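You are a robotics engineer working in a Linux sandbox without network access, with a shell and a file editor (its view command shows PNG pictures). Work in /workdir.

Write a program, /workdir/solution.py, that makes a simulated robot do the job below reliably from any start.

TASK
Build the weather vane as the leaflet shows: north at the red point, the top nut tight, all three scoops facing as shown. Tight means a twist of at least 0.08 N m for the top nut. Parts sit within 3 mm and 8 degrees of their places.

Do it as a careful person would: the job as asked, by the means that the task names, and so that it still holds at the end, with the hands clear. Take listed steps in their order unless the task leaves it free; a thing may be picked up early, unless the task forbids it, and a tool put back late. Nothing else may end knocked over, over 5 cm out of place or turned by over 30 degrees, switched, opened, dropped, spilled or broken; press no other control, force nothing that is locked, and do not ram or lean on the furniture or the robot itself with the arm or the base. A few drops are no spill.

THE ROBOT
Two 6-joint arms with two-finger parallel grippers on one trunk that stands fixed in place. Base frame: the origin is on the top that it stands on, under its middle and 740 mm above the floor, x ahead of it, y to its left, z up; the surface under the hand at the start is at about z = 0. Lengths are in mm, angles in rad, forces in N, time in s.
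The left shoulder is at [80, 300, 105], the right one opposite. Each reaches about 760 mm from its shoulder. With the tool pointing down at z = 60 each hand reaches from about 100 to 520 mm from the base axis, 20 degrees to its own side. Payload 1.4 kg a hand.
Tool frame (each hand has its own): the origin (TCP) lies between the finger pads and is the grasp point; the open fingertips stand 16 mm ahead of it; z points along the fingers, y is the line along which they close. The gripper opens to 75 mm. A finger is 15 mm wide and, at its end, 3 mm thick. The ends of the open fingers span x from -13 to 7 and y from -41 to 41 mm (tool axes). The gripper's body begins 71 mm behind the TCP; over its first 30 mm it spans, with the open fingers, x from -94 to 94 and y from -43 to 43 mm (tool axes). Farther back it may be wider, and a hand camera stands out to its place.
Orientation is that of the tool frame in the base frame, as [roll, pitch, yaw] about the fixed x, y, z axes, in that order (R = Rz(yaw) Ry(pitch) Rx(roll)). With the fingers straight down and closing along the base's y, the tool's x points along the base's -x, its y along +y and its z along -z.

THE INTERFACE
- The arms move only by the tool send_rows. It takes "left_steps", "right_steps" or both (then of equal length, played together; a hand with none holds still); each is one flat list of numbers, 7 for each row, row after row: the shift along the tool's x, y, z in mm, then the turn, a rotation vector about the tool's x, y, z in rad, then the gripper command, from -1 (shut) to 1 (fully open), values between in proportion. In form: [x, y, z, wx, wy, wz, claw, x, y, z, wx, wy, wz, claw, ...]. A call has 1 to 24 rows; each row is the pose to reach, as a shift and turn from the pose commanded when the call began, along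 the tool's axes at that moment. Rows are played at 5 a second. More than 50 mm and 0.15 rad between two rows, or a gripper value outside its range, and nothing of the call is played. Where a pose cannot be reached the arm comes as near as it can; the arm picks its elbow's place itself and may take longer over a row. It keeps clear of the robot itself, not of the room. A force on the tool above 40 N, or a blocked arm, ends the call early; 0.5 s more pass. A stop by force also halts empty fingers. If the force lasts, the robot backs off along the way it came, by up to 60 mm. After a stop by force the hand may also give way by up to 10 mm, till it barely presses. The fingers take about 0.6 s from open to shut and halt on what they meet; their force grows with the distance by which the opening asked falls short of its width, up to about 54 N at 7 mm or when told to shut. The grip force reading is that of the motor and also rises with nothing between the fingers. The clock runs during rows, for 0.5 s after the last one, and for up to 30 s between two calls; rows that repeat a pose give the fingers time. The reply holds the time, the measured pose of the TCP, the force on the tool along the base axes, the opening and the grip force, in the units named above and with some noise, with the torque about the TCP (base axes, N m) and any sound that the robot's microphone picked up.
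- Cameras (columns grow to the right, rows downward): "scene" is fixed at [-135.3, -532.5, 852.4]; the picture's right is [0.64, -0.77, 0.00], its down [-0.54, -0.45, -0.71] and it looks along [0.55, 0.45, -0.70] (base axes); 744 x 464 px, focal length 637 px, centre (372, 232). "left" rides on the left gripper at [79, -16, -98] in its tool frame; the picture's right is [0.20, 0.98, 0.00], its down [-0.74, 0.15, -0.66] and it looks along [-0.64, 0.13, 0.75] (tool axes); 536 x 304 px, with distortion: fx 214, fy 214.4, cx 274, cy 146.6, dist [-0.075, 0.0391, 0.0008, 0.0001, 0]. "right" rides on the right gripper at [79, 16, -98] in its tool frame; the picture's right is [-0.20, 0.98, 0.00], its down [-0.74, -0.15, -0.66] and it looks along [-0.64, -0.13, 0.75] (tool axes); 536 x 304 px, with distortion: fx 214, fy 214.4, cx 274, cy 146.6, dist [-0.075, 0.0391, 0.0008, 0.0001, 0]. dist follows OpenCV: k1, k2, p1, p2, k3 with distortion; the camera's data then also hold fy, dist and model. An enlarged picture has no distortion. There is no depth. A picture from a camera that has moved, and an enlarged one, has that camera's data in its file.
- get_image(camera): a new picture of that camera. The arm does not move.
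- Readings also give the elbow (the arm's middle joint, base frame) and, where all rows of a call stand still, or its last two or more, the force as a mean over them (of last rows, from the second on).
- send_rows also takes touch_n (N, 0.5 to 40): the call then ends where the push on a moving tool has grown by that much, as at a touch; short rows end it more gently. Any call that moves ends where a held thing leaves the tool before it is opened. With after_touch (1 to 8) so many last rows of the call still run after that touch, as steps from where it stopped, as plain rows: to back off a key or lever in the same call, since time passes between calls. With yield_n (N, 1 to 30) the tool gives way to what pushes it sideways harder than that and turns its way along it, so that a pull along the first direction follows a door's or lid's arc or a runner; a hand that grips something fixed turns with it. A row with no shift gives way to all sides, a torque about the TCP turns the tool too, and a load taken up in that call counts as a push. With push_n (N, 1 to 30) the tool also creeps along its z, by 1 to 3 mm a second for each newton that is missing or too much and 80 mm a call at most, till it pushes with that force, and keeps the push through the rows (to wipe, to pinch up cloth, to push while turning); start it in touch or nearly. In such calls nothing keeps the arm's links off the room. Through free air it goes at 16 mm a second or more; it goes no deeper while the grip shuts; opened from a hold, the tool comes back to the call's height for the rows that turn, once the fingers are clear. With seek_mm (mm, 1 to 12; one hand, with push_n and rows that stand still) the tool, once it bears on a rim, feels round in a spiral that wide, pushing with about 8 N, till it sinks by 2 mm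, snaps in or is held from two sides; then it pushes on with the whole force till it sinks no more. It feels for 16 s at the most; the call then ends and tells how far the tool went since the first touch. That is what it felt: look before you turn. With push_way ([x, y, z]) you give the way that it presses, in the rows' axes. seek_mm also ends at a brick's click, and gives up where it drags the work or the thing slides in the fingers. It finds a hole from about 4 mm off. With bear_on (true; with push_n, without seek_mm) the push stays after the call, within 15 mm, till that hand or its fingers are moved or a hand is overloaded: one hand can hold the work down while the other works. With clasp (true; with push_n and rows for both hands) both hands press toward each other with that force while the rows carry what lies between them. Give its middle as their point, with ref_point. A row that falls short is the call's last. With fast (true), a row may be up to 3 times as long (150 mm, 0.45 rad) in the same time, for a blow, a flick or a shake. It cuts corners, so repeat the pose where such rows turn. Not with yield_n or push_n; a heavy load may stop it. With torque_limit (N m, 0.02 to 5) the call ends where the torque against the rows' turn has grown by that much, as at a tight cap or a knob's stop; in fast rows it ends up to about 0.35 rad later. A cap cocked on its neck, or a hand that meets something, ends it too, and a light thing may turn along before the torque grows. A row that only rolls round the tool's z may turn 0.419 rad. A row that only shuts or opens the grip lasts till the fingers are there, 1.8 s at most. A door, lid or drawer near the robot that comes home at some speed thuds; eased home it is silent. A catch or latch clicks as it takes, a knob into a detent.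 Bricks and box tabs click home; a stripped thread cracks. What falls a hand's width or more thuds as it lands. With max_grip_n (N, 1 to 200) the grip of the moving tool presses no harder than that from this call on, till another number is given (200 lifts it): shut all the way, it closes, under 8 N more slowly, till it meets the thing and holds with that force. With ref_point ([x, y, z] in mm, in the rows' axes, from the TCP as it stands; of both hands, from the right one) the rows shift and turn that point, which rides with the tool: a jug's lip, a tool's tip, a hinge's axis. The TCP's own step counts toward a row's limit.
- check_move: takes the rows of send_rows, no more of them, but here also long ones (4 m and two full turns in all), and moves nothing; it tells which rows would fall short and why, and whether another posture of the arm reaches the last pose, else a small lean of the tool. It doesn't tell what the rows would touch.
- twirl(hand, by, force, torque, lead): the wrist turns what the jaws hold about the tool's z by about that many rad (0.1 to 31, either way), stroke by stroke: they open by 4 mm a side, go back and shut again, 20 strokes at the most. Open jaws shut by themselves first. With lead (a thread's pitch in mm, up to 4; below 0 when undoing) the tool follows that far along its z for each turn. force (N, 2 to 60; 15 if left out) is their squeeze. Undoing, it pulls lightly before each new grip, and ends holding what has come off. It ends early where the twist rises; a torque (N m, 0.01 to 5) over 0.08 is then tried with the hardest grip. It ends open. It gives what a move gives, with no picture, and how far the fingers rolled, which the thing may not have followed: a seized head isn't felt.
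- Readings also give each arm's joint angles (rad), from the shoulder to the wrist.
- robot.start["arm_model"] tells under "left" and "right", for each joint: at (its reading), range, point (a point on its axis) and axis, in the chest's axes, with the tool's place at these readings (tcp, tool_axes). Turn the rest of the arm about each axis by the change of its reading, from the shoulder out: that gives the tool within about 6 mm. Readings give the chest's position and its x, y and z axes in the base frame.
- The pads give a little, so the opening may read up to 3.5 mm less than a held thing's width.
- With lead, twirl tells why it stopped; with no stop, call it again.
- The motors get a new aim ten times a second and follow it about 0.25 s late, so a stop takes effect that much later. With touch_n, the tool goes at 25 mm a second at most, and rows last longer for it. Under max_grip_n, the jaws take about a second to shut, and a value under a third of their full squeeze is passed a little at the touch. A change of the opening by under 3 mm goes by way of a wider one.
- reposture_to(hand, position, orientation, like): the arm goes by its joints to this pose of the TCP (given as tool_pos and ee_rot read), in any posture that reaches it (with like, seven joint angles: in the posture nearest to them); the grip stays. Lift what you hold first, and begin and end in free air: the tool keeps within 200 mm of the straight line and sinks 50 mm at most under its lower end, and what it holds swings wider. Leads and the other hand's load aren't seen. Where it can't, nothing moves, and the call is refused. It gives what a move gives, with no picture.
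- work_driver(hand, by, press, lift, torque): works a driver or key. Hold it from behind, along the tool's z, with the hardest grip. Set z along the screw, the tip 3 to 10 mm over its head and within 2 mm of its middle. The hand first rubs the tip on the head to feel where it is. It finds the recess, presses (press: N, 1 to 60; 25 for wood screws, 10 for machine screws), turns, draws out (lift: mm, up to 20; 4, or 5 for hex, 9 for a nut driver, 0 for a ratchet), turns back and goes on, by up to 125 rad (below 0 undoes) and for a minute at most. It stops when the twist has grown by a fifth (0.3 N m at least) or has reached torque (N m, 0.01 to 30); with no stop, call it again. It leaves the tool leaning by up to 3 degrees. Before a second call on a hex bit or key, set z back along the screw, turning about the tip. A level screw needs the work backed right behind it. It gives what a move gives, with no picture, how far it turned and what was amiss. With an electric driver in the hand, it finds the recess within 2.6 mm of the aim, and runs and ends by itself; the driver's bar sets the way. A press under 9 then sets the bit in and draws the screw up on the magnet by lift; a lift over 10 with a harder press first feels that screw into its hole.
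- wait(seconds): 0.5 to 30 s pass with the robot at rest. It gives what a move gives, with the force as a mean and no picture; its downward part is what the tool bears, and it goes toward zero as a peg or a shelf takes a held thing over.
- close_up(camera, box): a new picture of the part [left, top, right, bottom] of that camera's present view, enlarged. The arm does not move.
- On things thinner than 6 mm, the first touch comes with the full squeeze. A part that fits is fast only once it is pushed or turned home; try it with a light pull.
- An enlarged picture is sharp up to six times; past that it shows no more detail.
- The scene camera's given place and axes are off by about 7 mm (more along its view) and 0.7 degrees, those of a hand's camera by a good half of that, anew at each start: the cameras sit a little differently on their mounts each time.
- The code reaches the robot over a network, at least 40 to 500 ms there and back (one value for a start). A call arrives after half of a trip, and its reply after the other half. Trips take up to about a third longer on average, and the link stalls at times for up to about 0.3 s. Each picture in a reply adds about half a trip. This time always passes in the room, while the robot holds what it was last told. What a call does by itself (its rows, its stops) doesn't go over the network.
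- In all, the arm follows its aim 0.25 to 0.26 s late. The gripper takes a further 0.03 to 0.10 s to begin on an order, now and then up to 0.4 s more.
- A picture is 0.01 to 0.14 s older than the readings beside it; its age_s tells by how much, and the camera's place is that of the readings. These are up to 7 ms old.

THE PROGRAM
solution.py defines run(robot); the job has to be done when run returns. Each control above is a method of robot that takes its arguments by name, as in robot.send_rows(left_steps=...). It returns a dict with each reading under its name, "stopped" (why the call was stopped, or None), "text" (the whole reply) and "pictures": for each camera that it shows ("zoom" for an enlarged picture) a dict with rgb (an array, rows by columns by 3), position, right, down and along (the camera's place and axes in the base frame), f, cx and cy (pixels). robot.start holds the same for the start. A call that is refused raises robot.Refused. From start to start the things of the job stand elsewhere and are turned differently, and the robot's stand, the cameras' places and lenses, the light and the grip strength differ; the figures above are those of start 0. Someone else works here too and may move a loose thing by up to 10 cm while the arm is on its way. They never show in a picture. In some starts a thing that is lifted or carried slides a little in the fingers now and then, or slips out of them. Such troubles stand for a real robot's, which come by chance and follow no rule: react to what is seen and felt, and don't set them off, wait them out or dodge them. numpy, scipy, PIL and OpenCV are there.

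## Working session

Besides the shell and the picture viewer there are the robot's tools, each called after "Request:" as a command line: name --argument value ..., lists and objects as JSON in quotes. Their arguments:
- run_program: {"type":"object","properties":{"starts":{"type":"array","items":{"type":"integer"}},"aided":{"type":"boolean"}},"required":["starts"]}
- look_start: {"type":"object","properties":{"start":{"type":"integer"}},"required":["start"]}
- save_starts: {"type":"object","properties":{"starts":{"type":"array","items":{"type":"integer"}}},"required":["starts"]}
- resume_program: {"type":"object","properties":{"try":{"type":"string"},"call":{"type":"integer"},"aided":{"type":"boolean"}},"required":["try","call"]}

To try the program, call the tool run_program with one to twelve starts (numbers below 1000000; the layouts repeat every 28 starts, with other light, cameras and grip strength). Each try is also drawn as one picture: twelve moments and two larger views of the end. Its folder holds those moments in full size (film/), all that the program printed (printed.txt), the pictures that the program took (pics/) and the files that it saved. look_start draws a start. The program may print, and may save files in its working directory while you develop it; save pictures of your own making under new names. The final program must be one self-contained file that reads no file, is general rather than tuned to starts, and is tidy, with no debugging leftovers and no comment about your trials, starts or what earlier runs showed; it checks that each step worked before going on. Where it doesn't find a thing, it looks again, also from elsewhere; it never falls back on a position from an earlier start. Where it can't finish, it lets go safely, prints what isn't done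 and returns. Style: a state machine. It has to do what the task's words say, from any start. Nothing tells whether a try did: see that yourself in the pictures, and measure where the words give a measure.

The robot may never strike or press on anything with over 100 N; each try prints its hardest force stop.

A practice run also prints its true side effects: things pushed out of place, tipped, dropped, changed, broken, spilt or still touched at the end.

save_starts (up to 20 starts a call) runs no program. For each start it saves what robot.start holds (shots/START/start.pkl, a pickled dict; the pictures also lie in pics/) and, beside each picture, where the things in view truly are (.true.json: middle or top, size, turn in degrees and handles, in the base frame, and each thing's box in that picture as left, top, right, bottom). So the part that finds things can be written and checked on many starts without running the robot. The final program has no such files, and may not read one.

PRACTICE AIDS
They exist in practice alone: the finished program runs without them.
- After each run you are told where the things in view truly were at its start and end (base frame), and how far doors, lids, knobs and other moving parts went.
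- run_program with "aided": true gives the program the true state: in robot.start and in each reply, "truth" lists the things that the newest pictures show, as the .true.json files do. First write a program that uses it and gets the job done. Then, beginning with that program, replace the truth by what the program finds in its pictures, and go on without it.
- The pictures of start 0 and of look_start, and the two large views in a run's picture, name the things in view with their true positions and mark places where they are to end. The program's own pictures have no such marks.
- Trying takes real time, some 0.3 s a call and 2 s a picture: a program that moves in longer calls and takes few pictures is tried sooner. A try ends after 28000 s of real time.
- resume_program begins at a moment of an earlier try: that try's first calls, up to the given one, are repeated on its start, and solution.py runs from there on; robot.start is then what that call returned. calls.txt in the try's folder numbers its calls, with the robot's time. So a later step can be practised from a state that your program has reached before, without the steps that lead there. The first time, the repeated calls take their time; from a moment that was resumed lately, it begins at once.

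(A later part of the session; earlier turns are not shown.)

Request:
run_program --starts '[0,3,5,13,2,6,7,8,10,17,19,25]' --aided true

```text
start 0: the program ran to its end; ended at 217 s after 127 calls; force stops 0; side effects: none; picture: runs/012_start0/film.png
truly, at the start (base frame, mm): north sign middle [465.0, 250.0, 38.0], turned -90.0 degrees; east sign middle [465.0, 390.0, 38.0], turned -90.0 degrees; south sign middle [465.0, 180.0, 38.0], turned -90.0 degrees; west sign middle [465.0, 320.0, 38.0], turned -90.0 degrees; mast sleeve middle [369.0, 196.0, 44.0], turned -12.0 degrees; wind arrow middle [186.0, 103.0, 34.0], turned 103.0 degrees; three-armed wheel middle [553.0, -355.0, 18.0], turned 7.0 degrees; wind scoop middle [317.0, -227.0, 19.0], turned 78.0 degrees; wind scoop middle [361.0, -262.0, 19.0], turned 117.0 degrees; wind scoop middle [402.0, -390.0, 19.0], turned 91.0 degrees; top nut middle [210.0, -149.0, 22.0], turned -34.0 degrees; tennis ball middle [357.0, 515.0, 33.0], turned 96.0 degrees; weather vane leaflet middle [661.0, 218.0, 133.0], turned -88.0 degrees; grey play board middle [360.0, 0.0, 16.0], turned -90.0 degrees; compass base middle [320.0, 0.0, 90.0], turned -90.0 degrees
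truly, at the end (base frame, mm): north sign middle [465.0, 250.0, 38.0], turned -90.0 degrees; east sign middle [465.0, 390.0, 38.0], turned -90.0 degrees; south sign middle [465.0, 180.0, 38.0], turned -90.0 degrees; west sign middle [465.0, 320.0, 38.0], turned -90.0 degrees; mast sleeve middle [320.0, 0.0, 61.0], turned -49.0 degrees; wind arrow middle [320.0, 1.0, 116.0], turned 80.0 degrees; three-armed wheel middle [553.0, -355.0, 18.0], turned 7.0 degrees; wind scoop middle [317.0, -227.0, 19.0], turned 78.0 degrees; wind scoop middle [361.0, -262.0, 19.0], turned 117.0 degrees; wind scoop middle [402.0, -390.0, 19.0], turned 91.0 degrees; compass base middle [320.0, 0.0, 90.0], turned -90.0 degrees; grey play board middle [360.0, 0.0, 16.0], turned -90.0 degrees; weather vane leaflet middle [661.0, 218.0, 133.0], turned -88.0 degrees
ok arrow 0.69 [ 1.23 -1.86 -1.9   0.1  -0.28  0.24]
034 look arrow 0.44 [-0.32 -0.66 -0.37 -0.34  1.19 -1.24]
arrow right cost 0.07216562828769323 lean 29.99999999999999
035 look arrow 0.75 [-1.38  1.37  0.14 -0.19 -0.45  0.09]
  [106 t185] shut lag [ 1.7  -0.53  0.4   0.06 -0.01 -0.31] F [0.38 0.04 0.24] w 18.2 15.7   
  [107 t187] lifted lag [ 0.4  -1.88 -4.38 -0.43 -0.   -0.02] F [ 0.7  2.6 -1.2] w 18.2 16.6   
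036 hand arrow 0.74 [ 0.27 -0.07  1.18 -0.12 -0.19  0.65]
037 anchor 0.39 [ 0.37 -0.57  1.1   0.03 -0.03  0.  ]
038 anchor 0.68 [-0.28  0.47  0.06 -0.04 -0.06 -0.01]
039 held 0.55 [-0.21 -1.55  0.24  0.37  0.12  0.59]
040 held 0.55 [-0.21 -1.55  0.24  0.37  0.12  0.59]
  [113 t195] above lag [ 0.5  -0.95 -1.6  -0.28  0.21 -0.07] F [1.5  0.88 1.64] w 18.2 16.3 [ 0.4  -1.16  1.36 -0.28  0.21 -0.08]  
041 anchor 0.36 [ 0.46 -0.68  1.04  0.03 -0.04 -0.01]
042 anchor 0.71 [ 0.11  0.04  0.3  -0.07  0.03 -0.02]
043 held 0.51 [-0.54  0.52 -0.15  0.2  -0.08  0.11]
044 held 0.51 [-0.54  0.52 -0.15  0.2  -0.08  0.11]
  [116 t197] above lag [ 1.04 -0.96 -0.38 -0.08  0.13 -0.14] F [-0.51 -0.74 -1.21] w 18.2 16.6 [ 0.99 -1.05  1.62 -0.08  0.13 -0.14]  
SAVED above_arrow after call 116 cpu 11 {'send_rows': [64, 223.26000000000002], 'close_up': [47, 63.97], 'get_image': [5, 8.64]}
  [117 t200] tip lag [ 0.06  0.57 -1.54 -0.12  0.19  0.  ] F [-1.19 -1.41 -1.9 ] w 18.2 16.4 [-1.31 -1.1  -8.53 -0.68  0.67 -0.01]  
  [118 t203] thread lag [ 2.09  0.48 -0.8   0.26 -0.17 -0.17] F [1.63 1.44 0.64] w 18.2 16.3 [  0.55  -1.47 -18.43  -0.44   0.43  -0.18]  
  [119 t205] slide lag [ 0.54  0.67 -0.74 -0.09  0.06 -0.08] F [0.83 1.03 0.56] w 18.2 16.3 [ -0.41  -0.51 -41.65  -0.45   0.37  -0.09]  
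  [120 t208] slide lag [ 0.38  0.89 -0.17 -0.01 -0.02 -0.08] F [0.77 0.81 0.56] w 18.2 16.5 [ -0.62  -0.33 -66.08  -0.37   0.29  -0.09]  
  [121 t211] slide lag [ 0.94 -0.01 -0.07 -0.05 -0.05 -0.11] F [0.76 0.67 0.93] w 18.2 16.5 [ -0.05  -1.3  -75.97  -0.4    0.25  -0.12]  
  [122 t212] seat lag [ 3.56  3.23  6.6   1.3  -1.24 -0.16] F [1.55 1.05 3.52] w 18.2 16.3 [  0.1   -0.97 -76.49  -0.12  -0.03  -0.17]  
  [123 t214] relax lag [-0.2  -0.34 -0.45 -0.12 -0.04 -0.05] F [0.57 0.44 0.4 ] w 18.2 15.6 [ -0.21  -0.45 -76.49  -0.12  -0.03  -0.06]  
045 look arrow 0.62 [ 2.63 -4.21 -0.4  -0.32 -0.71 -0.54]
046 look arrow 0.70 [ 0.31  0.75 -0.22 -0.32 -0.88 -0.45]
SAVED done_arrow after call 127 cpu 11 {'send_rows': [73, 266.93000000000006], 'close_up': [49, 65.9], 'get_image': [5, 8.64]}

start 3: the program ran to its end; ended at 227 s after 120 calls; force stops 0; side effects: none; picture: runs/012_start3/film.png
truly, at the start (base frame, mm): north sign middle [465.0, 300.0, 38.0], turned -90.0 degrees; east sign middle [465.0, 440.0, 38.0], turned -90.0 degrees; south sign middle [465.0, 230.0, 38.0], turned -90.0 degrees; west sign middle [465.0, 370.0, 38.0], turned -90.0 degrees; mast sleeve middle [225.0, 206.0, 44.0], turned -64.0 degrees; wind arrow middle [429.0, 407.0, 34.0], turned -98.0 degrees; three-armed wheel middle [295.0, -293.0, 21.0], turned -86.0 degrees; wind scoop middle [539.0, -108.0, 29.0], turned -97.0 degrees; wind scoop middle [515.0, -263.0, 19.0], turned -107.0 degrees; wind scoop middle [560.0, -332.0, 29.0], turned -85.0 degrees; top nut middle [451.0, 53.0, 22.0], turned 173.0 degrees; tennis ball middle [337.0, 576.0, 33.0], turned 86.0 degrees; grey play board middle [360.0, 50.0, 16.0], turned -90.0 degrees; compass base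 middle [320.0, 50.0, 90.0], turned -90.0 degrees
truly, at the end (base frame, mm): north sign middle [465.0, 300.0, 38.0], turned -90.0 degrees; east sign middle [465.0, 440.0, 38.0], turned -90.0 degrees; south sign middle [465.0, 230.0, 38.0], turned -90.0 degrees; west sign middle [465.0, 370.0, 38.0], turned -90.0 degrees; mast sleeve middle [320.0, 50.0, 61.0], turned -80.0 degrees; wind arrow middle [319.0, 50.0, 116.0], turned 170.0 degrees; three-armed wheel middle [295.0, -293.0, 21.0], turned -86.0 degrees; wind scoop middle [539.0, -108.0, 29.0], turned -97.0 degrees; wind scoop middle [515.0, -263.0, 19.0], turned -107.0 degrees; wind scoop middle [560.0, -332.0, 29.0], turned -85.0 degrees; top nut middle [451.0, 53.0, 22.0], turned 173.0 degrees; compass base middle [320.0, 50.0, 90.0], turned -90.0 degrees; grey play board middle [360.0, 50.0, 16.0], turned -90.0 degrees; weather vane leaflet middle [655.0, 244.0, 133.0], turned -88.0 degrees
9 -0.62  0.3 ]
034 look arrow 0.41 [ 1.48  0.81 -0.36 -0.88 -0.82 -0.41]
arrow left cost 0.09433806657675672 lean 29.99999999999999
035 look arrow 0.63 [ 0.16  0.37  0.49 -0.38 -0.11 -0.38]
  [99 t189] shut lag [ 0.24 -0.76 -0.7   0.1   0.1   0.03] F [-0.09 -0.09  0.49] w 18.2 16.8   
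  [100 t191] lifted lag [-1.38 -1.33 -4.91 -0.13  0.48 -0.12] F [ 0.1  0.5 -1.5] w 18.2 16.7   
036 hand arrow 0.23 [-0.86 -0.6   1.    0.03  0.1  -0.14]
037 anchor 0.39 [-0.04  0.13  0.55  0.02  0.04  0.  ]
038 anchor 0.61 [ 0.09 -0.57 -0.06 -0.06 -0.03 -0.01]
039 held 0.38 [-2.42  1.83  0.59  1.5   2.26 -0.72]
040 held 0.38 [-2.42  1.83  0.59  1.5   2.26 -0.72]
  [106 t202] above lag [ 0.15  0.59 -2.11  0.48  0.44 -0.08] F [ 2.32 -1.39  1.55] w 18.2 17.0 [-0.07  0.89  0.83  0.49  0.44 -0.07]  
041 anchor 0.39 [-0.07  0.11  0.45  0.01  0.02  0.  ]
042 anchor 0.60 [ 0.38 -0.4  -0.05 -0.   -0.09 -0.  ]
043 held 0.37 [-0.22  0.   -0.03 -0.09  0.53 -0.78]
044 held 0.37 [-0.22  0.   -0.03 -0.09  0.53 -0.78]
  [109 t204] above lag [ 0.11 -0.42 -1.72  0.18  0.46  0.  ] F [ 1.41 -0.94  1.44] w 18.2 16.6 [-0.13 -0.28  0.23  0.18  0.46  0.01]  
SAVED above_arrow after call 109 cpu 10 {'send_rows': [59, 222.44000000000005], 'close_up': [45, 77.49], 'get_image': [5, 11.01]}
  [110 t207] tip lag [ 0.05  0.53 -1.55  0.07  0.17 -0.02] F [ 1.5  -0.92  1.25] w 18.2 16.4 [-1.72  2.31 -8.56  0.63  0.75 -0.01]  
  [111 t210] thread lag [ 0.23 -0.19 -0.27  0.12  0.24 -0.02] F [ 1.42 -1.32  2.21] w 18.2 16.5 [ -2.07   2.07 -18.06   0.82   0.97  -0.  ]  
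  [112 t213] slide lag [ 0.46  0.65 -1.96  0.25  0.28  0.12] F [ 1.72 -1.21  0.92] w 18.2 16.6 [ -0.85   2.   -42.91   0.6    0.64   0.14]  
  [113 t216] slide lag [ 0.32  0.39  2.33 -0.02 -0.03  0.12] F [ 0.96 -1.03  1.15] w 18.2 16.6 [ -0.95   1.62 -63.6    0.34   0.35   0.13]  
  [114 t219] slide lag [ 1.03  0.72  2.25 -0.02 -0.03  0.24] F [ 0.67 -1.02  1.95] w 18.2 16.6 [ -0.27   1.99 -73.67   0.33   0.35   0.24]  
  [115 t221] seat lag [ 4.41 -1.99  7.19 -1.08 -1.2   0.21] F [ 0.33 -0.89  4.44] w 18.2 16.5 [ -0.21   2.53 -76.15   0.33   0.27   0.22]  
  [116 t223] relax lag [-0.15  1.91  0.21  0.33  0.26  0.09] F [ 0.66 -0.27  1.49] w 18.2 16.5 [ -0.31   2.12 -75.86   0.33   0.27   0.1 ]  
045 look arrow 0.62 [ 0.23  2.83 -0.35 -1.44  1.67 -6.93]
046 look arrow 0.25 [ 1.7  -0.29 -0.37 -0.94 -0.85 -2.27]
SAVED done_arrow after call 120 cpu 10 {'send_rows': [68, 266.13000000000005], 'close_up': [47, 79.69999999999999], 'get_image': [5, 11.01]}

start 5: the program ran to its end; ended at 234 s after 121 calls; force stops 0; side effects: none; picture: runs/012_start5/film.png
truly, at the start (base frame, mm): north sign middle [465.0, 200.0, 38.0], turned -90.0 degrees; east sign middle [465.0, 340.0, 38.0], turned -90.0 degrees; south sign middle [465.0, 130.0, 38.0], turned -90.0 degrees; west sign middle [465.0, 270.0, 38.0], turned -90.0 degrees; mast sleeve middle [330.0, -203.0, 44.0], turned -95.0 degrees; wind arrow middle [287.0, 271.0, 34.0], turned 38.0 degrees; three-armed wheel middle [327.0, -319.0, 21.0], turned -105.0 degrees; wind scoop middle [513.0, -282.0, 19.0], turned 70.0 degrees; wind scoop middle [538.0, -353.0, 29.0], turned -128.0 degrees; top nut middle [240.0, -198.0, 22.0], turned 103.0 degrees; tennis ball middle [363.0, 473.0, 33.0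], turned 95.0 degrees; grey play board middle [360.0, -50.0, 16.0], turned -90.0 degrees; compass base middle [320.0, -50.0, 90.0], turned -90.0 degrees; weather vane leaflet middle [649.0, 140.0, 133.0], turned -90.0 degrees
truly, at the end (base frame, mm): north sign middle [465.0, 200.0, 38.0], turned -90.0 degrees; east sign middle [465.0, 340.0, 38.0], turned -90.0 degrees; south sign middle [465.0, 130.0, 38.0], turned -90.0 degrees; west sign middle [465.0, 270.0, 38.0], turned -90.0 degrees; mast sleeve middle [320.0, -50.0, 61.0], turned -100.0 degrees; wind arrow middle [321.0, -50.0, 116.0], turned 20.0 degrees; three-armed wheel middle [327.0, -319.0, 21.0], turned -105.0 degrees; wind scoop middle [561.0, -158.0, 29.0], turned 158.0 degrees; top nut middle [240.0, -198.0, 22.0], turned 103.0 degrees; compass base middle [320.0, -50.0, 90.0], turned -90.0 degrees; grey play board middle [360.0, -50.0, 16.0], turned -90.0 degrees; weather vane leaflet middle [649.0, 140.0, 133.0], turned -90.0 degrees; tennis ball middle [363.0, 473.0, 33.0], turned 95.0 degrees
13  0.18]
034 look arrow 0.55 [-0.35 -0.91 -2.05 -0.15 -0.16  0.21]
arrow right cost 0.079814881236009 lean 40.0
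035 look arrow 0.64 [-2.13  2.49 -0.77  0.56  0.63 -0.24]
  [100 t196] shut lag [ 2.39 -0.71 -1.14 -0.14 -0.21 -0.2 ] F [ 0.23 -0.01  0.12] w 17.8 16.3   
  [101 t198] lifted lag [ 1.32 -1.01 -1.02 -0.22  0.17 -0.08] F [ -3.8 -10.9  -3. ] w 17.8 16.5   
036 hand arrow 0.62 [ 0.45 -0.67  1.1  -0.19 -0.15  1.88]
037 anchor 0.57 [-0.45 -0.84  0.71  0.01 -0.04 -0.  ]
038 anchor 0.37 [ 0.51 -0.15 -0.66 -0.01  0.01 -0.  ]
039 held 0.51 [-1.84 -0.51  1.71  0.51  0.06  1.15]
040 held 0.51 [-1.84 -0.51  1.71  0.51  0.06  1.15]
  [107 t209] above lag [ 0.38 -1.83  0.99 -0.13  0.17  0.22] F [-0.23  0.02  0.72] w 17.8 16.6 [ 0.36 -1.89  4.   -0.13  0.16  0.21]  
041 anchor 0.55 [-0.44 -0.61  1.29  0.1  -0.01  0.  ]
042 anchor 0.39 [ 0.    0.45 -0.21 -0.03 -0.   -0.  ]
043 held 0.56 [ 0.4  -0.46 -0.58  0.16  0.08  0.14]
044 held 0.56 [ 0.4  -0.46 -0.58  0.16  0.08  0.14]
  [110 t211] above lag [-0.41 -1.76  0.68 -0.01  0.38 -0.01] F [ 0.67 -0.1   0.76] w 17.8 16.5 [-0.55 -1.78  2.67 -0.01  0.37 -0.01]  
SAVED above_arrow after call 110 cpu 10 {'send_rows': [60, 238.14999999999998], 'close_up': [45, 76.89999999999999], 'get_image': [5, 8.540000000000001]}
  [111 t214] tip lag [0.27 0.24 0.99 0.18 0.   0.17] F [-0.6   0.03 -0.98] w 17.8 16.6 [-1.71 -1.62 -6.59 -0.46  0.67  0.16]  
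  [112 t217] thread lag [ 1.24  1.79  1.11  0.27 -0.23  0.22] F [ 0.53  0.12 -0.45] w 17.8 16.1 [ -1.24  -0.58 -17.37  -0.53   0.61   0.2 ]  
  [113 t220] slide lag [ 0.54  0.09 -0.98  0.02  0.17  0.17] F [1.79 1.76 1.03] w 17.8 16.4 [ -0.89  -1.26 -42.29  -0.39   0.59   0.16]  
  [114 t223] slide lag [0.58 0.56 1.16 0.14 0.05 0.17] F [1.01 0.82 1.51] w 17.8 15.7 [ -0.9   -0.78 -65.15  -0.27   0.47   0.16]  
  [115 t226] slide lag [-0.1   0.89  1.29  0.29 -0.13  0.06] F [-1.3  -0.93 -1.2 ] w 17.8 16.3 [ -1.57  -0.41 -74.99  -0.12   0.3    0.05]  
  [116 t228] seat lag [ 4.15  4.4   8.48  1.45 -1.42  0.15] F [0.45 0.2  3.22] w 17.8 16.8 [ -1.24  -0.65 -76.18  -0.15   0.27   0.13]  
  [117 t229] relax lag [-0.69 -0.47  0.23 -0.03  0.21  0.05] F [-0.52 -0.77 -0.96] w 17.8 16.3 [ -0.82  -0.51 -75.86  -0.04   0.21   0.05]  
045 look arrow 0.83 [ 0.19 -3.38 -0.48 -0.24  0.02 -0.41]
046 look arrow 0.66 [ 1.42  1.24 -1.41  0.59  0.23 -0.65]
SAVED done_arrow after call 121 cpu 10 {'send_rows': [69, 283.49999999999994], 'close_up': [47, 79.08999999999999], 'get_image': [5, 8.540000000000001]}

start 13: the program ran to its end; ended at 189 s after 119 calls; force stops 0; side effects: none; picture: runs/012_start13/film.png
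truly, at the start (base frame, mm): north sign middle [465.0, 300.0, 38.0], turned -90.0 degrees; east sign middle [465.0, 440.0, 38.0], turned -90.0 degrees; south sign middle [465.0, 230.0, 38.0], turned -90.0 degrees; west sign middle [465.0, 370.0, 38.0], turned -90.0 degrees; mast sleeve middle [376.0, -69.0, 44.0], turned 89.0 degrees; wind arrow middle [522.0, 450.0, 34.0], turned 78.0 degrees; three-armed wheel middle [366.0, -202.0, 21.0], turned 16.0 degrees; wind scoop middle [539.0, -141.0, 29.0], turned -70.0 degrees; wind scoop middle [529.0, -317.0, 19.0], turned 176.0 degrees; wind scoop middle [369.0, -367.0, 19.0], turned 145.0 degrees; top nut middle [257.0, -163.0, 22.0], turned 98.0 degrees; tennis ball middle [336.0, 565.0, 33.0], turned 101.0 degrees; grey play board middle [360.0, 50.0, 16.0], turned -90.0 degrees; compass base middle [320.0, 50.0, 90.0], turned -90.0 degrees; weather vane leaflet middle [664.0, 275.0, 133.0], turned -90.0 degrees
truly, at the end (base frame, mm): north sign middle [465.0, 300.0, 38.0], turned -90.0 degrees; east sign middle [465.0, 440.0, 38.0], turned -90.0 degrees; south sign middle [465.0, 230.0, 38.0], turned -90.0 degrees; west sign middle [465.0, 370.0, 38.0], turned -90.0 degrees; mast sleeve middle [320.0, 50.0, 61.0], turned 90.0 degrees; wind arrow middle [322.0, 50.0, 116.0], turned -10.0 degrees; three-armed wheel middle [365.0, -202.0, 21.0], turned 16.0 degrees; wind scoop middle [539.0, -141.0, 29.0], turned -70.0 degrees; wind scoop middle [529.0, -317.0, 19.0], turned 176.0 degrees; wind scoop middle [369.0, -367.0, 19.0], turned 145.0 degrees; top nut middle [257.0, -163.0, 22.0], turned 98.0 degrees; compass base middle [320.0, 50.0, 90.0], turned -90.0 degrees; grey play board middle [360.0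, 50.0, 16.0], turned -90.0 degrees; weather vane leaflet middle [664.0, 275.0, 133.0], turned -90.0 degrees
08  0.15 -2.09  0.07 -0.14 -0.3 ]
034 look arrow 0.56 [ 1.96 -0.38 -0.75  0.31 -0.38 -0.4 ]
arrow left cost 0.08560941481211098 lean 29.99999999999999
035 look arrow 0.79 [ 2.11 -1.05  0.09  0.09 -0.48 -0.22]
  [98 t156] shut lag [ 0.59 -0.37  2.31  0.18 -0.26 -0.21] F [1.5  0.09 0.76] w 18.2 15.7   
  [99 t158] lifted lag [-1.68 -1.29 -7.04 -0.18  0.88  0.01] F [-5.  -1.4 -2.5] w 18.2 16.5   
036 hand arrow 0.27 [ 1.66  0.57  2.24  2.08 -2.34 -0.29]
037 anchor 0.37 [ 0.61 -0.42 -0.26  0.03  0.06 -0.  ]
038 anchor 0.74 [-0.7  -1.27 -0.33 -0.01 -0.04 -0.03]
039 held 0.29 [-0.47  1.91 -1.4   1.65  3.05 -0.11]
040 held 0.29 [-0.47  1.91 -1.4   1.65  3.05 -0.11]
  [105 t167] above lag [-0.51  0.77 -1.44  0.26  0.4  -0.07] F [ 2.2  -1.43  1.96] w 18.2 16.8 [-0.79  0.97  1.57  0.26  0.4  -0.06]  
041 anchor 0.43 [ 0.12  0.44  0.8  -0.03  0.01  0.  ]
042 anchor 0.76 [-0.13 -0.94  0.25  0.02 -0.02 -0.01]
043 held 0.36 [ 0.12 -0.38 -1.16  1.56  3.   -1.01]
044 held 0.36 [ 0.12 -0.38 -1.16  1.56  3.   -1.01]
  [108 t169] above lag [-0.01  0.5  -1.62  0.24  0.41 -0.16] F [ 2.09 -0.75  1.02] w 18.2 17.0 [-0.31  0.68  0.36  0.24  0.42 -0.15]  
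SAVED above_arrow after call 108 cpu 9 {'send_rows': [58, 222.97000000000003], 'close_up': [45, 54.449999999999996], 'get_image': [5, 7.24]}
  [109 t172] tip lag [ 0.47  0.05 -0.15 -0.17 -0.03 -0.04] F [ 0.64 -0.32  0.03] w 18.2 16.0 [-1.52  1.87 -7.4   0.44  0.62 -0.03]  
  [110 t175] thread lag [ 1.24 -1.38  0.2  -0.47 -0.21 -0.05] F [ 0.94 -0.67 -0.45] w 18.2 17.0 [ -1.19   0.79 -17.89   0.3    0.61  -0.04]  
  [111 t178] slide lag [ 1.26 -0.63  2.9  -0.12  0.16 -0.05] F [ 1.51 -1.49  2.67] w 18.2 16.5 [ -0.23   0.56 -38.19   0.27   0.58  -0.04]  
  [112 t180] slide lag [ 1.91 -1.24  3.27 -0.49 -0.2  -0.05] F [ 1.12 -0.96  1.1 ] w 18.2 16.4 [  0.56  -0.21 -62.82  -0.1    0.22  -0.05]  
  [113 t183] slide lag [ 1.67 -1.29  3.48 -0.49 -0.2  -0.05] F [ 1.67 -1.36  1.94] w 18.2 16.8 [  0.29  -0.22 -72.62  -0.09   0.21  -0.05]  
  [114 t184] seat lag [ 5.36 -4.35  7.73 -1.72 -1.5   0.07] F [ 0.44 -0.4   3.45] w 18.2 15.7 [  0.36   0.2  -76.4   -0.18   0.13   0.06]  
  [115 t186] relax lag [ 0.48 -0.02  0.03 -0.22  0.08  0.06] F [ 1.5  -1.55  0.73] w 18.2 17.0 [  0.39  -0.13 -76.01  -0.22   0.09   0.06]  
045 look arrow 0.70 [ 0.78  1.39 -0.23  0.42  0.9  -8.26]
046 look arrow 0.25 [ 1.2  -1.15 -0.85 -0.22 -0.29 -1.55]
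SAVED done_arrow after call 119 cpu 10 {'send_rows': [67, 261.7], 'close_up': [47, 56.15], 'get_image': [5, 7.24]}

start 2: the program ran to its end; ended at 114 s after 59 calls; force stops 0; side effects: none; picture: runs/012_start2/film.png
truly, at the start (base frame, mm): north sign middle [415.0, 250.0, 38.0], turned -90.0 degrees; east sign middle [415.0, 390.0, 38.0], turned -90.0 degrees; south sign middle [415.0, 180.0, 38.0], turned -90.0 degrees; west sign middle [415.0, 320.0, 38.0], turned -90.0 degrees; mast sleeve middle [459.0, 376.0, 44.0], turned 87.0 degrees; wind arrow middle [323.0, 329.0, 34.0], turned 132.0 degrees; three-armed wheel middle [246.0, -285.0, 21.0], turned -143.0 degrees; wind scoop middle [506.0, -281.0, 29.0], turned 143.0 degrees; wind scoop middle [446.0, -286.0, 20.0], turned 154.0 degrees; wind scoop middle [444.0, -418.0, 19.0], turned 125.0 degrees; top nut middle [398.0, -26.0, 22.0], turned -43.0 degrees; weather vane leaflet middle [612.0, 243.0, 133.0], turned -92.0 degrees; tennis ball middle [315.0, 524.0, 33.0], turned 78.0 degrees; grey play board middle [310.0, 0.0, 16.0], turned -90.0 degrees; compass base middle [270.0, 0.0, 90.0], turned -90.0 degrees
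truly, at the end (base frame, mm): north sign middle [415.0, 250.0, 38.0], turned -90.0 degrees; east sign middle [415.0, 390.0, 38.0], turned -90.0 degrees; south sign middle [415.0, 180.0, 38.0], turned -90.0 degrees; west sign middle [415.0, 320.0, 38.0], turned -90.0 degrees; mast sleeve middle [459.0, 376.0, 44.0], turned 87.0 degrees; wind arrow middle [323.0, 329.0, 34.0], turned 132.0 degrees; three-armed wheel middle [246.0, -285.0, 21.0], turned -143.0 degrees; wind scoop middle [506.0, -281.0, 29.0], turned 143.0 degrees; wind scoop middle [446.0, -286.0, 20.0], turned 154.0 degrees; wind scoop middle [444.0, -418.0, 19.0], turned 125.0 degrees; tennis ball middle [315.0, 524.0, 33.0], turned 78.0 degrees; weather vane leaflet middle [612.0, 243.0, 133.0], turned -92.0 degrees; compass base middle [270.0, 0.0, 90.0], turned -90.0 degrees; grey play board middle [310.0, 0.0, 16.0], turned -90.0 degrees
base left 0.68 [ 0.5  -0.09  1.99  1.15 -0.99  0.34]
base left 0.73 [-3.13  2.68 -5.47  1.09  0.46  0.59]
base left 0.67 [ 2.05 -1.    0.42 -0.18 -0.51 -0.11]
base left 0.77 [-0.27  0.42  0.14  0.13  0.27 -0.16]
base left 0.76 [-0.08  1.77  1.09 -0.03  0.23 -0.08]
base right 0.78 [ -2.75  -1.56 -11.02  -1.96   3.43   1.44]
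base right 0.78 [ 0.56 -1.62 -1.24 -0.7   0.27  0.25]
base right 0.81 [-0.24  5.02 -1.18  1.15  0.21  0.5 ]
base right 0.78 [ 2.31 -3.15  0.24 -0.09 -0.37 -0.11]
base right 0.75 [ 1.44 -0.89  0.12  0.09 -0.17 -0.17]
base right 0.71 [ 0.36 -0.9   0.09  0.09 -0.05 -0.14]
base [277.53  -0.94  11.  ] 0.02261270077951054
SAVED cal after call 34 cpu 7 {'send_rows': [20, 81.41000000000001], 'close_up': [13, 31.580000000000002], 'get_image': [1, 1.55]}
001 survey 
002 tile 
003 tile 
004 tile 
005 tile 
006 survey 
007 tile 
008 tile 
009 tile 
010 tile 
011 survey 
012 tile 
013 tile 
014 tile 
015 tile 
016 survey 
017 tile 
018 tile 
019 tile 
020 tile 
SAVED surveyed after call 59 cpu 8 {'send_rows': [25, 102.46000000000002], 'close_up': [29, 55.13000000000002], 'get_image': [5, 8.58]}

start 6: the program ran to its end; ended at 98 s after 58 calls; force stops 0; side effects: none; picture: runs/012_start6/film.png
truly, at the start (base frame, mm): north sign middle [465.0, 200.0, 38.0], turned -90.0 degrees; east sign middle [465.0, 340.0, 38.0], turned -90.0 degrees; south sign middle [465.0, 130.0, 38.0], turned -90.0 degrees; west sign middle [465.0, 270.0, 38.0], turned -90.0 degrees; mast sleeve middle [265.0, 236.0, 44.0], turned -148.0 degrees; wind arrow middle [246.0, 71.0, 34.0], turned 179.0 degrees; three-armed wheel middle [235.0, -375.0, 21.0], turned -76.0 degrees; wind scoop middle [494.0, -239.0, 19.0], turned -174.0 degrees; wind scoop middle [462.0, -330.0, 44.0], turned -90.0 degrees; wind scoop middle [544.0, -361.0, 29.0], turned 22.0 degrees; top nut middle [387.0, -274.0, 22.0], turned 36.0 degrees; tennis ball middle [337.0, 479.0, 33.0], turned 71.0 degrees; grey play board middle [360.0, -50.0, 16.0], turned -90.0 degrees; compass base middle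 [320.0, -50.0, 90.0], turned -90.0 degrees; weather vane leaflet middle [655.0, 157.0, 133.0], turned -89.0 degrees
truly, at the end (base frame, mm): north sign middle [465.0, 200.0, 38.0], turned -90.0 degrees; east sign middle [465.0, 340.0, 38.0], turned -90.0 degrees; south sign middle [465.0, 130.0, 38.0], turned -90.0 degrees; west sign middle [465.0, 270.0, 38.0], turned -90.0 degrees; mast sleeve middle [265.0, 236.0, 44.0], turned -148.0 degrees; wind arrow middle [246.0, 71.0, 34.0], turned 179.0 degrees; three-armed wheel middle [235.0, -375.0, 21.0], turned -76.0 degrees; wind scoop middle [462.0, -330.0, 44.0], turned -90.0 degrees; wind scoop middle [544.0, -361.0, 29.0], turned 22.0 degrees; top nut middle [387.0, -274.0, 22.0], turned 36.0 degrees; tennis ball middle [337.0, 479.0, 33.0], turned 71.0 degrees; compass base middle [320.0, -50.0, 90.0], turned -90.0 degrees
base left 0.74 [-1.44 -0.46 -0.23  0.42  0.02  0.57]
base left 0.76 [-3.28 -2.98  2.1  -1.13  0.62 -0.33]
base left 0.72 [ 0.86 -0.26 -2.15  0.24  0.29  0.16]
base left 0.71 [-0.37  0.27 -1.53 -0.04 -0.07 -0.17]
base left 0.81 [ 0.3   0.02  0.45 -0.15  0.28  0.11]
base right 0.59 [-4.34  0.02 -0.36 -0.9  -1.52  2.39]
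base right 0.58 [-1.45  0.43 -0.54  0.4   0.4   0.01]
base right 0.58 [-0.77 -1.24  2.43  0.15  0.49 -0.22]
base right 0.61 [ 0.38  1.49  3.03  0.42 -0.4   0.29]
base right 0.6 [-0.46 -0.67 -1.27  0.31  0.17  0.3 ]
base right 0.62 [-1.04 -1.73 -3.29 -0.52  0.4   0.23]
base [318.24 -46.99  11.  ] 0.006468713400227014
SAVED cal after call 33 cpu 8 {'send_rows': [19, 76.47], 'close_up': [13, 19.380000000000003], 'get_image': [1, 1.96]}
001 survey 
002 tile 
003 tile 
004 tile 
005 tile 
006 survey 
007 tile 
008 tile 
009 tile 
010 tile 
011 survey 
012 tile 
013 tile 
014 tile 
015 tile 
016 survey 
017 tile 
018 tile 
019 tile 
020 tile 
SAVED surveyed after call 58 cpu 8 {'send_rows': [24, 96.75], 'close_up': [29, 41.170000000000016], 'get_image': [5, 10.42]}

start 7: the program ran to its end; ended at 114 s after 60 calls; force stops 0; side effects: none; picture: runs/012_start7/film.png
truly, at the start (base frame, mm): north sign middle [415.0, 400.0, 38.0], turned -90.0 degrees; east sign middle [415.0, 540.0, 38.0], turned -90.0 degrees; south sign middle [415.0, 330.0, 38.0], turned -90.0 degrees; west sign middle [415.0, 470.0, 38.0], turned -90.0 degrees; mast sleeve middle [321.0, 313.0, 44.0], turned 110.0 degrees; wind arrow middle [229.0, 430.0, 34.0], turned 61.0 degrees; three-armed wheel middle [484.0, -7.0, 21.0], turned -106.0 degrees; wind scoop middle [271.0, -51.0, 19.0], turned 8.0 degrees; wind scoop middle [438.0, -139.0, 25.0], turned 131.0 degrees; wind scoop middle [500.0, -156.0, 29.0], turned -88.0 degrees; top nut middle [150.0, -113.0, 22.0], turned -46.0 degrees; tennis ball middle [301.0, 674.0, 33.0], turned 110.0 degrees; compass base middle [270.0, 150.0, 90.0], turned -90.0 degrees; grey play board middle [310.0, 150.0, 16.0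], turned -90.0 degrees; weather vane leaflet middle [608.0, 371.0, 133.0], turned -88.0 degrees
truly, at the end (base frame, mm): north sign middle [415.0, 400.0, 38.0], turned -90.0 degrees; east sign middle [415.0, 540.0, 38.0], turned -90.0 degrees; south sign middle [415.0, 330.0, 38.0], turned -90.0 degrees; west sign middle [415.0, 470.0, 38.0], turned -90.0 degrees; mast sleeve middle [321.0, 313.0, 44.0], turned 110.0 degrees; wind arrow middle [229.0, 430.0, 34.0], turned 61.0 degrees; three-armed wheel middle [484.0, -7.0, 21.0], turned -106.0 degrees; wind scoop middle [271.0, -51.0, 19.0], turned 8.0 degrees; wind scoop middle [438.0, -139.0, 25.0], turned 131.0 degrees; wind scoop middle [500.0, -156.0, 29.0], turned -88.0 degrees; top nut middle [150.0, -113.0, 22.0], turned -46.0 degrees; tennis ball middle [301.0, 674.0, 33.0], turned 110.0 degrees; weather vane leaflet middle [608.0, 371.0, 133.0], turned -88.0 degrees; compass base middle [270.0, 150.0, 90.0], turned -90.0 degrees; grey play board middle [310.0, 150.0, 16.0], turned -90.0 degrees
base left 0.79 [-15.14 -10.36   3.89  -0.78   2.59   4.6 ]
base left 0.72 [ 0.52  0.59  0.08 -0.02 -0.01 -0.2 ]
base left 0.72 [ 1.55 -2.24  0.97 -0.35  0.42  0.1 ]
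base left 0.76 [-0.18  0.37  0.88 -0.03  0.03  0.23]
base left 0.81 [ 0.97 -0.05 -0.3   0.07 -0.1   0.07]
base left 0.75 [ 0.11 -1.61  0.67 -0.03 -0.01 -0.35]
base right 0.66 [-2.79 -1.07  0.67  0.15  0.16 -0.6 ]
base right 0.64 [-0.34  0.95  4.22  0.63  0.3  -0.  ]
base right 0.75 [-1.41 -3.38 -1.36 -0.34  0.25  0.33]
base right 0.65 [ 0.8   0.11 -0.79  0.06 -0.01 -0.36]
base right 0.63 [ 0.46  0.52  0.57 -0.22  0.1  -0.18]
base [269.28 149.2   11.  ] -0.19700560679112633
SAVED cal after call 34 cpu 9 {'send_rows': [19, 82.33], 'close_up': [13, 29.35], 'get_image': [2, 3.8600000000000003]}
001 survey 
002 tile 
003 tile 
004 tile 
005 tile 
006 survey 
007 tile 
008 tile 
009 tile 
010 tile 
011 survey 
012 tile 
013 tile 
014 tile 
015 tile 
016 survey 
017 tile 
018 tile 
019 tile 
020 tile 
SAVED surveyed after call 60 cpu 10 {'send_rows': [25, 106.51], 'close_up': [29, 51.61], 'get_image': [6, 9.4]}

start 8: the program ran to its end; ended at 111 s after 57 calls; force stops 0; side effects: none; picture: runs/012_start8/film.png
truly, at the start (base frame, mm): north sign middle [465.0, 200.0, 38.0], turned -90.0 degrees; east sign middle [465.0, 340.0, 38.0], turned -90.0 degrees; south sign middle [465.0, 130.0, 38.0], turned -90.0 degrees; west sign middle [465.0, 270.0, 38.0], turned -90.0 degrees; mast sleeve middle [141.0, -111.0, 9.0], turned 91.0 degrees; wind arrow middle [291.0, 65.0, 34.0], turned 9.0 degrees; three-armed wheel middle [287.0, -423.0, 21.0], turned -162.0 degrees; wind scoop middle [341.0, -255.0, 19.0], turned 150.0 degrees; wind scoop middle [491.0, -305.0, 25.0], turned 110.0 degrees; wind scoop middle [520.0, -488.0, 19.0], turned -48.0 degrees; top nut middle [212.0, -232.0, 22.0], turned -43.0 degrees; tennis ball middle [354.0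, 463.0, 33.0], turned 95.0 degrees; weather vane leaflet middle [662.0, 101.0, 133.0], turned -88.0 degrees; grey play board middle [360.0, -50.0, 16.0], turned -90.0 degrees; compass base middle [320.0, -50.0, 90.0], turned -90.0 degrees
truly, at the end (base frame, mm): north sign middle [465.0, 200.0, 38.0], turned -90.0 degrees; east sign middle [465.0, 340.0, 38.0], turned -90.0 degrees; south sign middle [465.0, 130.0, 38.0], turned -90.0 degrees; west sign middle [465.0, 270.0, 38.0], turned -90.0 degrees; mast sleeve middle [141.0, -111.0, 9.0], turned 91.0 degrees; wind arrow middle [291.0, 65.0, 34.0], turned 9.0 degrees; three-armed wheel middle [287.0, -423.0, 21.0], turned -162.0 degrees; wind scoop middle [341.0, -255.0, 19.0], turned 150.0 degrees; wind scoop middle [491.0, -305.0, 25.0], turned 110.0 degrees; wind scoop middle [520.0, -488.0, 19.0], turned -48.0 degrees; top nut middle [212.0, -232.0, 22.0], turned -43.0 degrees; tennis ball middle [354.0, 463.0, 33.0], turned 95.0 degrees; weather vane leaflet middle [662.0, 101.0, 133.0], turned -88.0 degrees; compass base middle [320.0, -50.0, 90.0], turned -90.0 degrees; grey play board middle [360.0, -50.0, 16.0], turned -90.0 degrees
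base left 0.6 [-0.91  1.48 -0.05 -0.74  0.08 -0.26]
base left 0.62 [-0.59  0.97 -0.5  -0.33 -0.3   0.55]
base left 0.52 [ 0.16 -1.23  4.14 -0.11 -0.44  0.14]
base left 0.59 [ 1.33  2.03 -1.35  0.09  0.19  0.14]
base left 0.64 [-0.5   0.24  0.96  0.29  0.43 -0.1 ]
base right 0.73 [10.5   1.75  1.38  0.3  -0.77 -0.38]
base right 0.75 [-0.2   1.13  0.5   0.46  0.26 -0.  ]
base right 0.73 [ 0.39 -0.56  0.02  0.    0.03 -0.67]
base right 0.74 [ 1.52  1.55  2.4   0.39 -0.39  0.  ]
base right 0.72 [-1.61 -1.   -4.55 -0.52  0.24  0.15]
base right 0.78 [-0.62 -1.04 -1.42 -0.02  0.44  0.2 ]
base [309.75 -48.24  11.  ] 0.3561642447244695
SAVED cal after call 32 cpu 7 {'send_rows': [18, 72.15], 'close_up': [13, 26.290000000000003], 'get_image': [1, 1.56]}
001 survey 
002 tile 
003 tile 
004 tile 
005 tile 
006 survey 
007 tile 
008 tile 
009 tile 
010 tile 
011 survey 
012 tile 
013 tile 
014 tile 
015 tile 
016 survey 
017 tile 
018 tile 
019 tile 
020 tile 
SAVED surveyed after call 57 cpu 8 {'send_rows': [23, 93.33000000000003], 'close_up': [29, 59.03000000000001], 'get_image': [5, 10.58]}

start 10: the program ran to its end; ended at 122 s after 60 calls; force stops 0; side effects: none; picture: runs/012_start10/film.png
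truly, at the start (base frame, mm): north sign middle [465.0, 300.0, 38.0], turned -90.0 degrees; east sign middle [465.0, 440.0, 38.0], turned -90.0 degrees; south sign middle [465.0, 230.0, 38.0], turned -90.0 degrees; west sign middle [465.0, 370.0, 38.0], turned -90.0 degrees; mast sleeve middle [484.0, 25.0, 44.0], turned -119.0 degrees; wind arrow middle [527.0, 511.0, 23.0], turned -173.0 degrees; three-armed wheel middle [509.0, -407.0, 21.0], turned -78.0 degrees; wind scoop middle [515.0, -102.0, 19.0], turned 65.0 degrees; wind scoop middle [391.0, -206.0, 19.0], turned 166.0 degrees; wind scoop middle [553.0, -289.0, 29.0], turned -153.0 degrees; top nut middle [209.0, -175.0, 22.0], turned 63.0 degrees; tennis ball middle [357.0, 564.0, 33.0], turned 84.0 degrees; grey play board middle [360.0, 50.0, 16.0], turned -90.0 degrees; compass base middle [320.0, 50.0, 90.0], turned -90.0 degrees
truly, at the end (base frame, mm): north sign middle [465.0, 300.0, 38.0], turned -90.0 degrees; east sign middle [465.0, 440.0, 38.0], turned -90.0 degrees; south sign middle [465.0, 230.0, 38.0], turned -90.0 degrees; west sign middle [465.0, 370.0, 38.0], turned -90.0 degrees; mast sleeve middle [484.0, 25.0, 44.0], turned -119.0 degrees; wind arrow middle [527.0, 511.0, 23.0], turned -173.0 degrees; three-armed wheel middle [509.0, -407.0, 21.0], turned -78.0 degrees; wind scoop middle [515.0, -102.0, 19.0], turned 65.0 degrees; wind scoop middle [391.0, -206.0, 19.0], turned 166.0 degrees; wind scoop middle [553.0, -289.0, 29.0], turned -153.0 degrees; top nut middle [209.0, -175.0, 22.0], turned 63.0 degrees; tennis ball middle [357.0, 564.0, 33.0], turned 84.0 degrees
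base left 0.73 [-15.77  -5.22   2.15  -1.58  -0.93   3.97]
base left 0.67 [ -2.87   7.81 -11.23   0.1   -2.44  -0.87]
base left 0.68 [-3.29 -5.35 -0.27 -0.21  0.21 -0.8 ]
base left 0.68 [ 1.34  0.49 -0.54  0.04  0.06  0.3 ]
base left 0.71 [ 1.42 -0.02  1.44 -0.12 -0.38  0.17]
base left 0.74 [ 1.61  0.02  0.78 -0.17 -0.28  0.21]
base right 0.67 [-0.49 -1.07  1.58  0.22  0.42 -0.56]
base right 0.63 [-0.01  0.42  2.22  0.4   0.14 -0.15]
base right 0.73 [-0.22 -2.66 -0.46 -0.16 -0.05 -0.02]
base right 0.66 [ 0.08 -1.01 -0.44 -0.25  0.26 -0.22]
base right 0.74 [ 0.19 -0.84  0.78  0.23  0.17 -0.06]
base [309.89  48.97  11.  ] -0.21926006102029283
SAVED cal after call 35 cpu 9 {'send_rows': [20, 80.46999999999998], 'close_up': [13, 23.610000000000003], 'get_image': [2, 3.92]}
001 survey 
002 tile 
003 tile 
004 tile 
005 tile 
006 survey 
007 tile 
008 tile 
009 tile 
010 tile 
011 survey 
012 tile 
013 tile 
014 tile 
015 tile 
016 survey 
017 tile 
018 tile 
019 tile 
020 tile 
SAVED surveyed after call 60 cpu 10 {'send_rows': [25, 105.21], 'close_up': [29, 55.859999999999985], 'get_image': [6, 13.57]}

start 17: the program ran to its end; ended at 111 s after 60 calls; force stops 0; side effects: none; picture: runs/012_start17/film.png
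truly, at the start (base frame, mm): north sign middle [415.0, 400.0, 38.0], turned -90.0 degrees; east sign middle [415.0, 540.0, 38.0], turned -90.0 degrees; south sign middle [415.0, 330.0, 38.0], turned -90.0 degrees; west sign middle [415.0, 470.0, 38.0], turned -90.0 degrees; mast sleeve middle [250.0, -15.0, 44.0], turned 32.0 degrees; wind arrow middle [147.0, 364.0, 34.0], turned -94.0 degrees; three-armed wheel middle [245.0, -214.0, 21.0], turned -29.0 degrees; wind scoop middle [472.0, 27.0, 19.0], turned -151.0 degrees; wind scoop middle [468.0, -44.0, 19.0], turned -65.0 degrees; wind scoop middle [457.0, -160.0, 19.0], turned 144.0 degrees; top nut middle [163.0, 19.0, 22.0], turned -43.0 degrees; tennis ball middle [293.0, 668.0, 33.0], turned 100.0 degrees; compass base middle [270.0, 150.0, 90.0], turned -90.0 degrees; grey play board middle [310.0, 150.0, 16.0], turned -90.0 degrees; weather vane leaflet middle [601.0, 349.0, 133.0], turned -90.0 degrees
truly, at the end (base frame, mm): north sign middle [415.0, 400.0, 38.0], turned -90.0 degrees; east sign middle [415.0, 540.0, 38.0], turned -90.0 degrees; south sign middle [415.0, 330.0, 38.0], turned -90.0 degrees; west sign middle [415.0, 470.0, 38.0], turned -90.0 degrees; mast sleeve middle [250.0, -15.0, 44.0], turned 32.0 degrees; wind arrow middle [147.0, 364.0, 34.0], turned -94.0 degrees; three-armed wheel middle [245.0, -214.0, 21.0], turned -29.0 degrees; wind scoop middle [472.0, 27.0, 19.0], turned -151.0 degrees; wind scoop middle [468.0, -44.0, 19.0], turned -65.0 degrees; wind scoop middle [457.0, -160.0, 19.0], turned 144.0 degrees; top nut middle [163.0, 19.0, 22.0], turned -43.0 degrees; compass base middle [270.0, 150.0, 90.0], turned -90.0 degrees; grey play board middle [310.0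, 150.0, 16.0], turned -90.0 degrees; weather vane leaflet middle [601.0, 349.0, 133.0], turned -90.0 degrees; tennis ball middle [293.0, 668.0, 33.0], turned 100.0 degrees
base left 0.6 [-4.63 -5.51 -1.88  1.75  0.62  0.27]
base left 0.74 [-2.3   1.25 -4.19  0.34  0.98 -0.42]
base left 0.74 [ 0.59  0.87 -0.34 -0.19  0.21 -0.06]
base left 0.81 [-0.02  0.81 -0.27 -0.22  0.51  0.26]
base left 0.74 [-0.9  -0.05 -1.    0.07  0.03 -0.01]
base right 0.71 [-8.03 11.61  3.84  1.1  -0.98  1.13]
base right 0.8 [ 1.6  -0.78 -1.57 -0.16 -0.21 -0.46]
base right 0.68 [-0.94  0.67  4.75  0.88  0.09 -0.75]
base right 0.72 [-0.44  0.58 -1.09 -0.13  0.38  0.01]
base right 0.66 [-0.18 -0.57 -1.6  -0.1   0.06  0.09]
base right 0.66 [ 0.95 -1.96 -1.35 -0.26 -0.13 -0.01]
base [269.04 148.87  11.  ] -0.2113051613902321
SAVED cal after call 34 cpu 8 {'send_rows': [20, 85.83000000000001], 'close_up': [13, 28.519999999999996], 'get_image': [1, 2.33]}
001 survey 
002 tile 
003 tile 
004 tile 
005 tile 
006 survey 
007 tile 
008 tile 
009 tile 
010 tile 
011 survey 
012 tile 
013 tile 
014 tile 
015 tile 
016 survey 
017 tile 
018 tile 
019 tile 
020 tile 
SAVED surveyed after call 60 cpu 8 {'send_rows': [26, 109.68000000000002], 'close_up': [29, 49.96], 'get_image': [5, 8.030000000000001]}

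start 19: the program ran to its end; ended at 106 s after 59 calls; force stops 0; side effects: none; picture: runs/012_start19/film.png
truly, at the start (base frame, mm): north sign middle [465.0, 300.0, 38.0], turned -90.0 degrees; east sign middle [465.0, 440.0, 38.0], turned -90.0 degrees; south sign middle [465.0, 230.0, 38.0], turned -90.0 degrees; west sign middle [465.0, 370.0, 38.0], turned -90.0 degrees; mast sleeve middle [175.0, 160.0, 33.0], turned -95.0 degrees; wind arrow middle [232.0, 252.0, 34.0], turned -21.0 degrees; three-armed wheel middle [283.0, -303.0, 21.0], turned -57.0 degrees; wind scoop middle [375.0, -117.0, 19.0], turned 23.0 degrees; wind scoop middle [511.0, -234.0, 19.0], turned -131.0 degrees; wind scoop middle [451.0, -381.0, 19.0], turned 104.0 degrees; top nut middle [240.0, -133.0, 22.0], turned -48.0 degrees; weather vane leaflet middle [666.0, 243.0, 133.0], turned -90.0 degrees; grey play board middle [360.0, 50.0, 16.0], turned -90.0 degrees; compass base middle [320.0, 50.0, 90.0], turned -90.0 degrees; tennis ball middle [368.0, 566.0, 33.0], turned 97.0 degrees
truly, at the end (base frame, mm): north sign middle [465.0, 300.0, 38.0], turned -90.0 degrees; east sign middle [465.0, 440.0, 38.0], turned -90.0 degrees; south sign middle [465.0, 230.0, 38.0], turned -90.0 degrees; west sign middle [465.0, 370.0, 38.0], turned -90.0 degrees; mast sleeve middle [175.0, 160.0, 33.0], turned -95.0 degrees; wind arrow middle [232.0, 252.0, 34.0], turned -21.0 degrees; three-armed wheel middle [283.0, -303.0, 21.0], turned -57.0 degrees; wind scoop middle [375.0, -117.0, 19.0], turned 23.0 degrees; wind scoop middle [511.0, -234.0, 19.0], turned -131.0 degrees; wind scoop middle [451.0, -381.0, 19.0], turned 104.0 degrees; top nut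 middle [240.0, -133.0, 22.0], turned -48.0 degrees; tennis ball middle [368.0, 566.0, 33.0], turned 97.0 degrees
base left 0.72 [ 3.93 -3.55  7.95 -0.58  0.09 -0.25]
base left 0.81 [ 1.92  1.39  0.38 -0.32 -0.03 -0.09]
base left 0.79 [ 0.11  0.42  1.96 -0.17 -0.17 -0.37]
base left 0.76 [ 0.47  0.04  1.67 -0.04 -0.29 -0.21]
base left 0.77 [-1.54 -0.04  0.1  -0.06  0.12  0.49]
base right 0.66 [-13.19  -3.69  -3.63  -0.46   2.67  -1.23]
base right 0.69 [ 0.44  0.19 -1.67  0.2  -0.43 -0.18]
base right 0.71 [ 3.31 -3.48  1.58  0.27 -0.4  -0.38]
base right 0.65 [-0.26  0.18  0.85  0.02 -0.15 -0.06]
base right 0.83 [-0.78 -0.63 -1.36  0.02  0.29 -0.2 ]
base right 0.77 [-0.68  0.99 -2.32  0.14 -0.11  0.23]
base [322.12  49.31  11.  ] -0.09428259196258058
SAVED cal after call 34 cpu 7 {'send_rows': [20, 75.86], 'close_up': [13, 22.24], 'get_image': [1, 2.09]}
001 survey 
002 tile 
003 tile 
004 tile 
005 tile 
006 survey 
007 tile 
008 tile 
009 tile 
010 tile 
011 survey 
012 tile 
013 tile 
014 tile 
015 tile 
016 survey 
017 tile 
018 tile 
019 tile 
020 tile 
SAVED surveyed after call 59 cpu 8 {'send_rows': [25, 96.32000000000001], 'close_up': [29, 53.32], 'get_image': [5, 9.120000000000001]}

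start 25: the program ran to its end; ended at 121 s after 60 calls; force stops 0; side effects: none; picture: runs/012_start25/film.png
truly, at the start (base frame, mm): north sign middle [465.0, 350.0, 38.0], turned -90.0 degrees; east sign middle [465.0, 490.0, 38.0], turned -90.0 degrees; south sign middle [465.0, 280.0, 38.0], turned -90.0 degrees; west sign middle [465.0, 420.0, 38.0], turned -90.0 degrees; mast sleeve middle [393.0, 551.0, 44.0], turned 82.0 degrees; wind arrow middle [165.0, 109.0, 23.0], turned 52.0 degrees; three-armed wheel middle [284.0, -251.0, 21.0], turned -164.0 degrees; wind scoop middle [343.0, -58.0, 19.0], turned -46.0 degrees; wind scoop middle [430.0, -120.0, 19.0], turned -168.0 degrees; wind scoop middle [437.0, -321.0, 19.0], turned -104.0 degrees; top nut middle [235.0, -26.0, 22.0], turned 144.0 degrees; tennis ball middle [360.0, 624.0, 33.0], turned 87.0 degrees; grey play board middle [360.0, 100.0, 16.0], turned -90.0 degrees; compass base middle [320.0, 100.0, 90.0], turned -90.0 degrees
truly, at the end (base frame, mm): north sign middle [465.0, 350.0, 38.0], turned -90.0 degrees; east sign middle [465.0, 490.0, 38.0], turned -90.0 degrees; south sign middle [465.0, 280.0, 38.0], turned -90.0 degrees; west sign middle [465.0, 420.0, 38.0], turned -90.0 degrees; mast sleeve middle [393.0, 551.0, 44.0], turned 82.0 degrees; wind arrow middle [165.0, 109.0, 23.0], turned 52.0 degrees; three-armed wheel middle [284.0, -251.0, 21.0], turned -164.0 degrees; wind scoop middle [343.0, -58.0, 19.0], turned -46.0 degrees; wind scoop middle [430.0, -120.0, 19.0], turned -168.0 degrees; wind scoop middle [437.0, -321.0, 19.0], turned -104.0 degrees; top nut middle [235.0, -26.0, 22.0], turned 144.0 degrees; tennis ball middle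 [360.0, 624.0, 33.0], turned 87.0 degrees; weather vane leaflet middle [664.0, 312.0, 133.0], turned -91.0 degrees
base left 0.67 [ 1.57 -2.68  2.27 -0.56 -0.7  -0.41]
base left 0.68 [-0.71  5.31 -4.15 -0.05 -0.91  0.49]
base left 0.75 [ 3.72 -1.86  1.53 -0.36 -0.26 -0.55]
base left 0.72 [ 0.34  0.5  -0.7   0.26 -0.43  0.01]
base left 0.67 [-1.31  0.3  -2.03  0.39 -0.18  0.1 ]
base right 0.64 [ 7.33 -4.08 -4.29 -0.39  1.62  2.46]
base right 0.63 [ 0.43 -0.94  0.2  -0.01  0.29  0.29]
base right 0.63 [ 1.82 -2.4   0.41  0.07 -0.04 -0.01]
base right 0.72 [-0.32 -0.98 -0.48 -0.03  0.43 -0.07]
base right 0.66 [ 0.16 -0.03 -1.05 -0.31  0.53  0.14]
base right 0.63 [ 0.62  0.72 -0.78  0.13 -0.16 -0.05]
base [312.73 100.64  11.  ] -0.12798902436883672
SAVED cal after call 34 cpu 7 {'send_rows': [20, 77.27999999999999], 'close_up': [13, 24.479999999999997], 'get_image': [1, 2.2]}
001 survey 
002 tile 
003 tile 
004 tile 
005 tile 
006 survey 
007 tile 
008 tile 
009 tile 
010 tile 
011 survey 
012 tile 
013 tile 
014 tile 
015 tile 
016 survey 
017 tile 
018 tile 
019 tile 
020 tile 
SAVED surveyed after call 60 cpu 8 {'send_rows': [26, 107.79999999999998], 'close_up': [29, 53.489999999999995], 'get_image': [5, 12.59]}
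```

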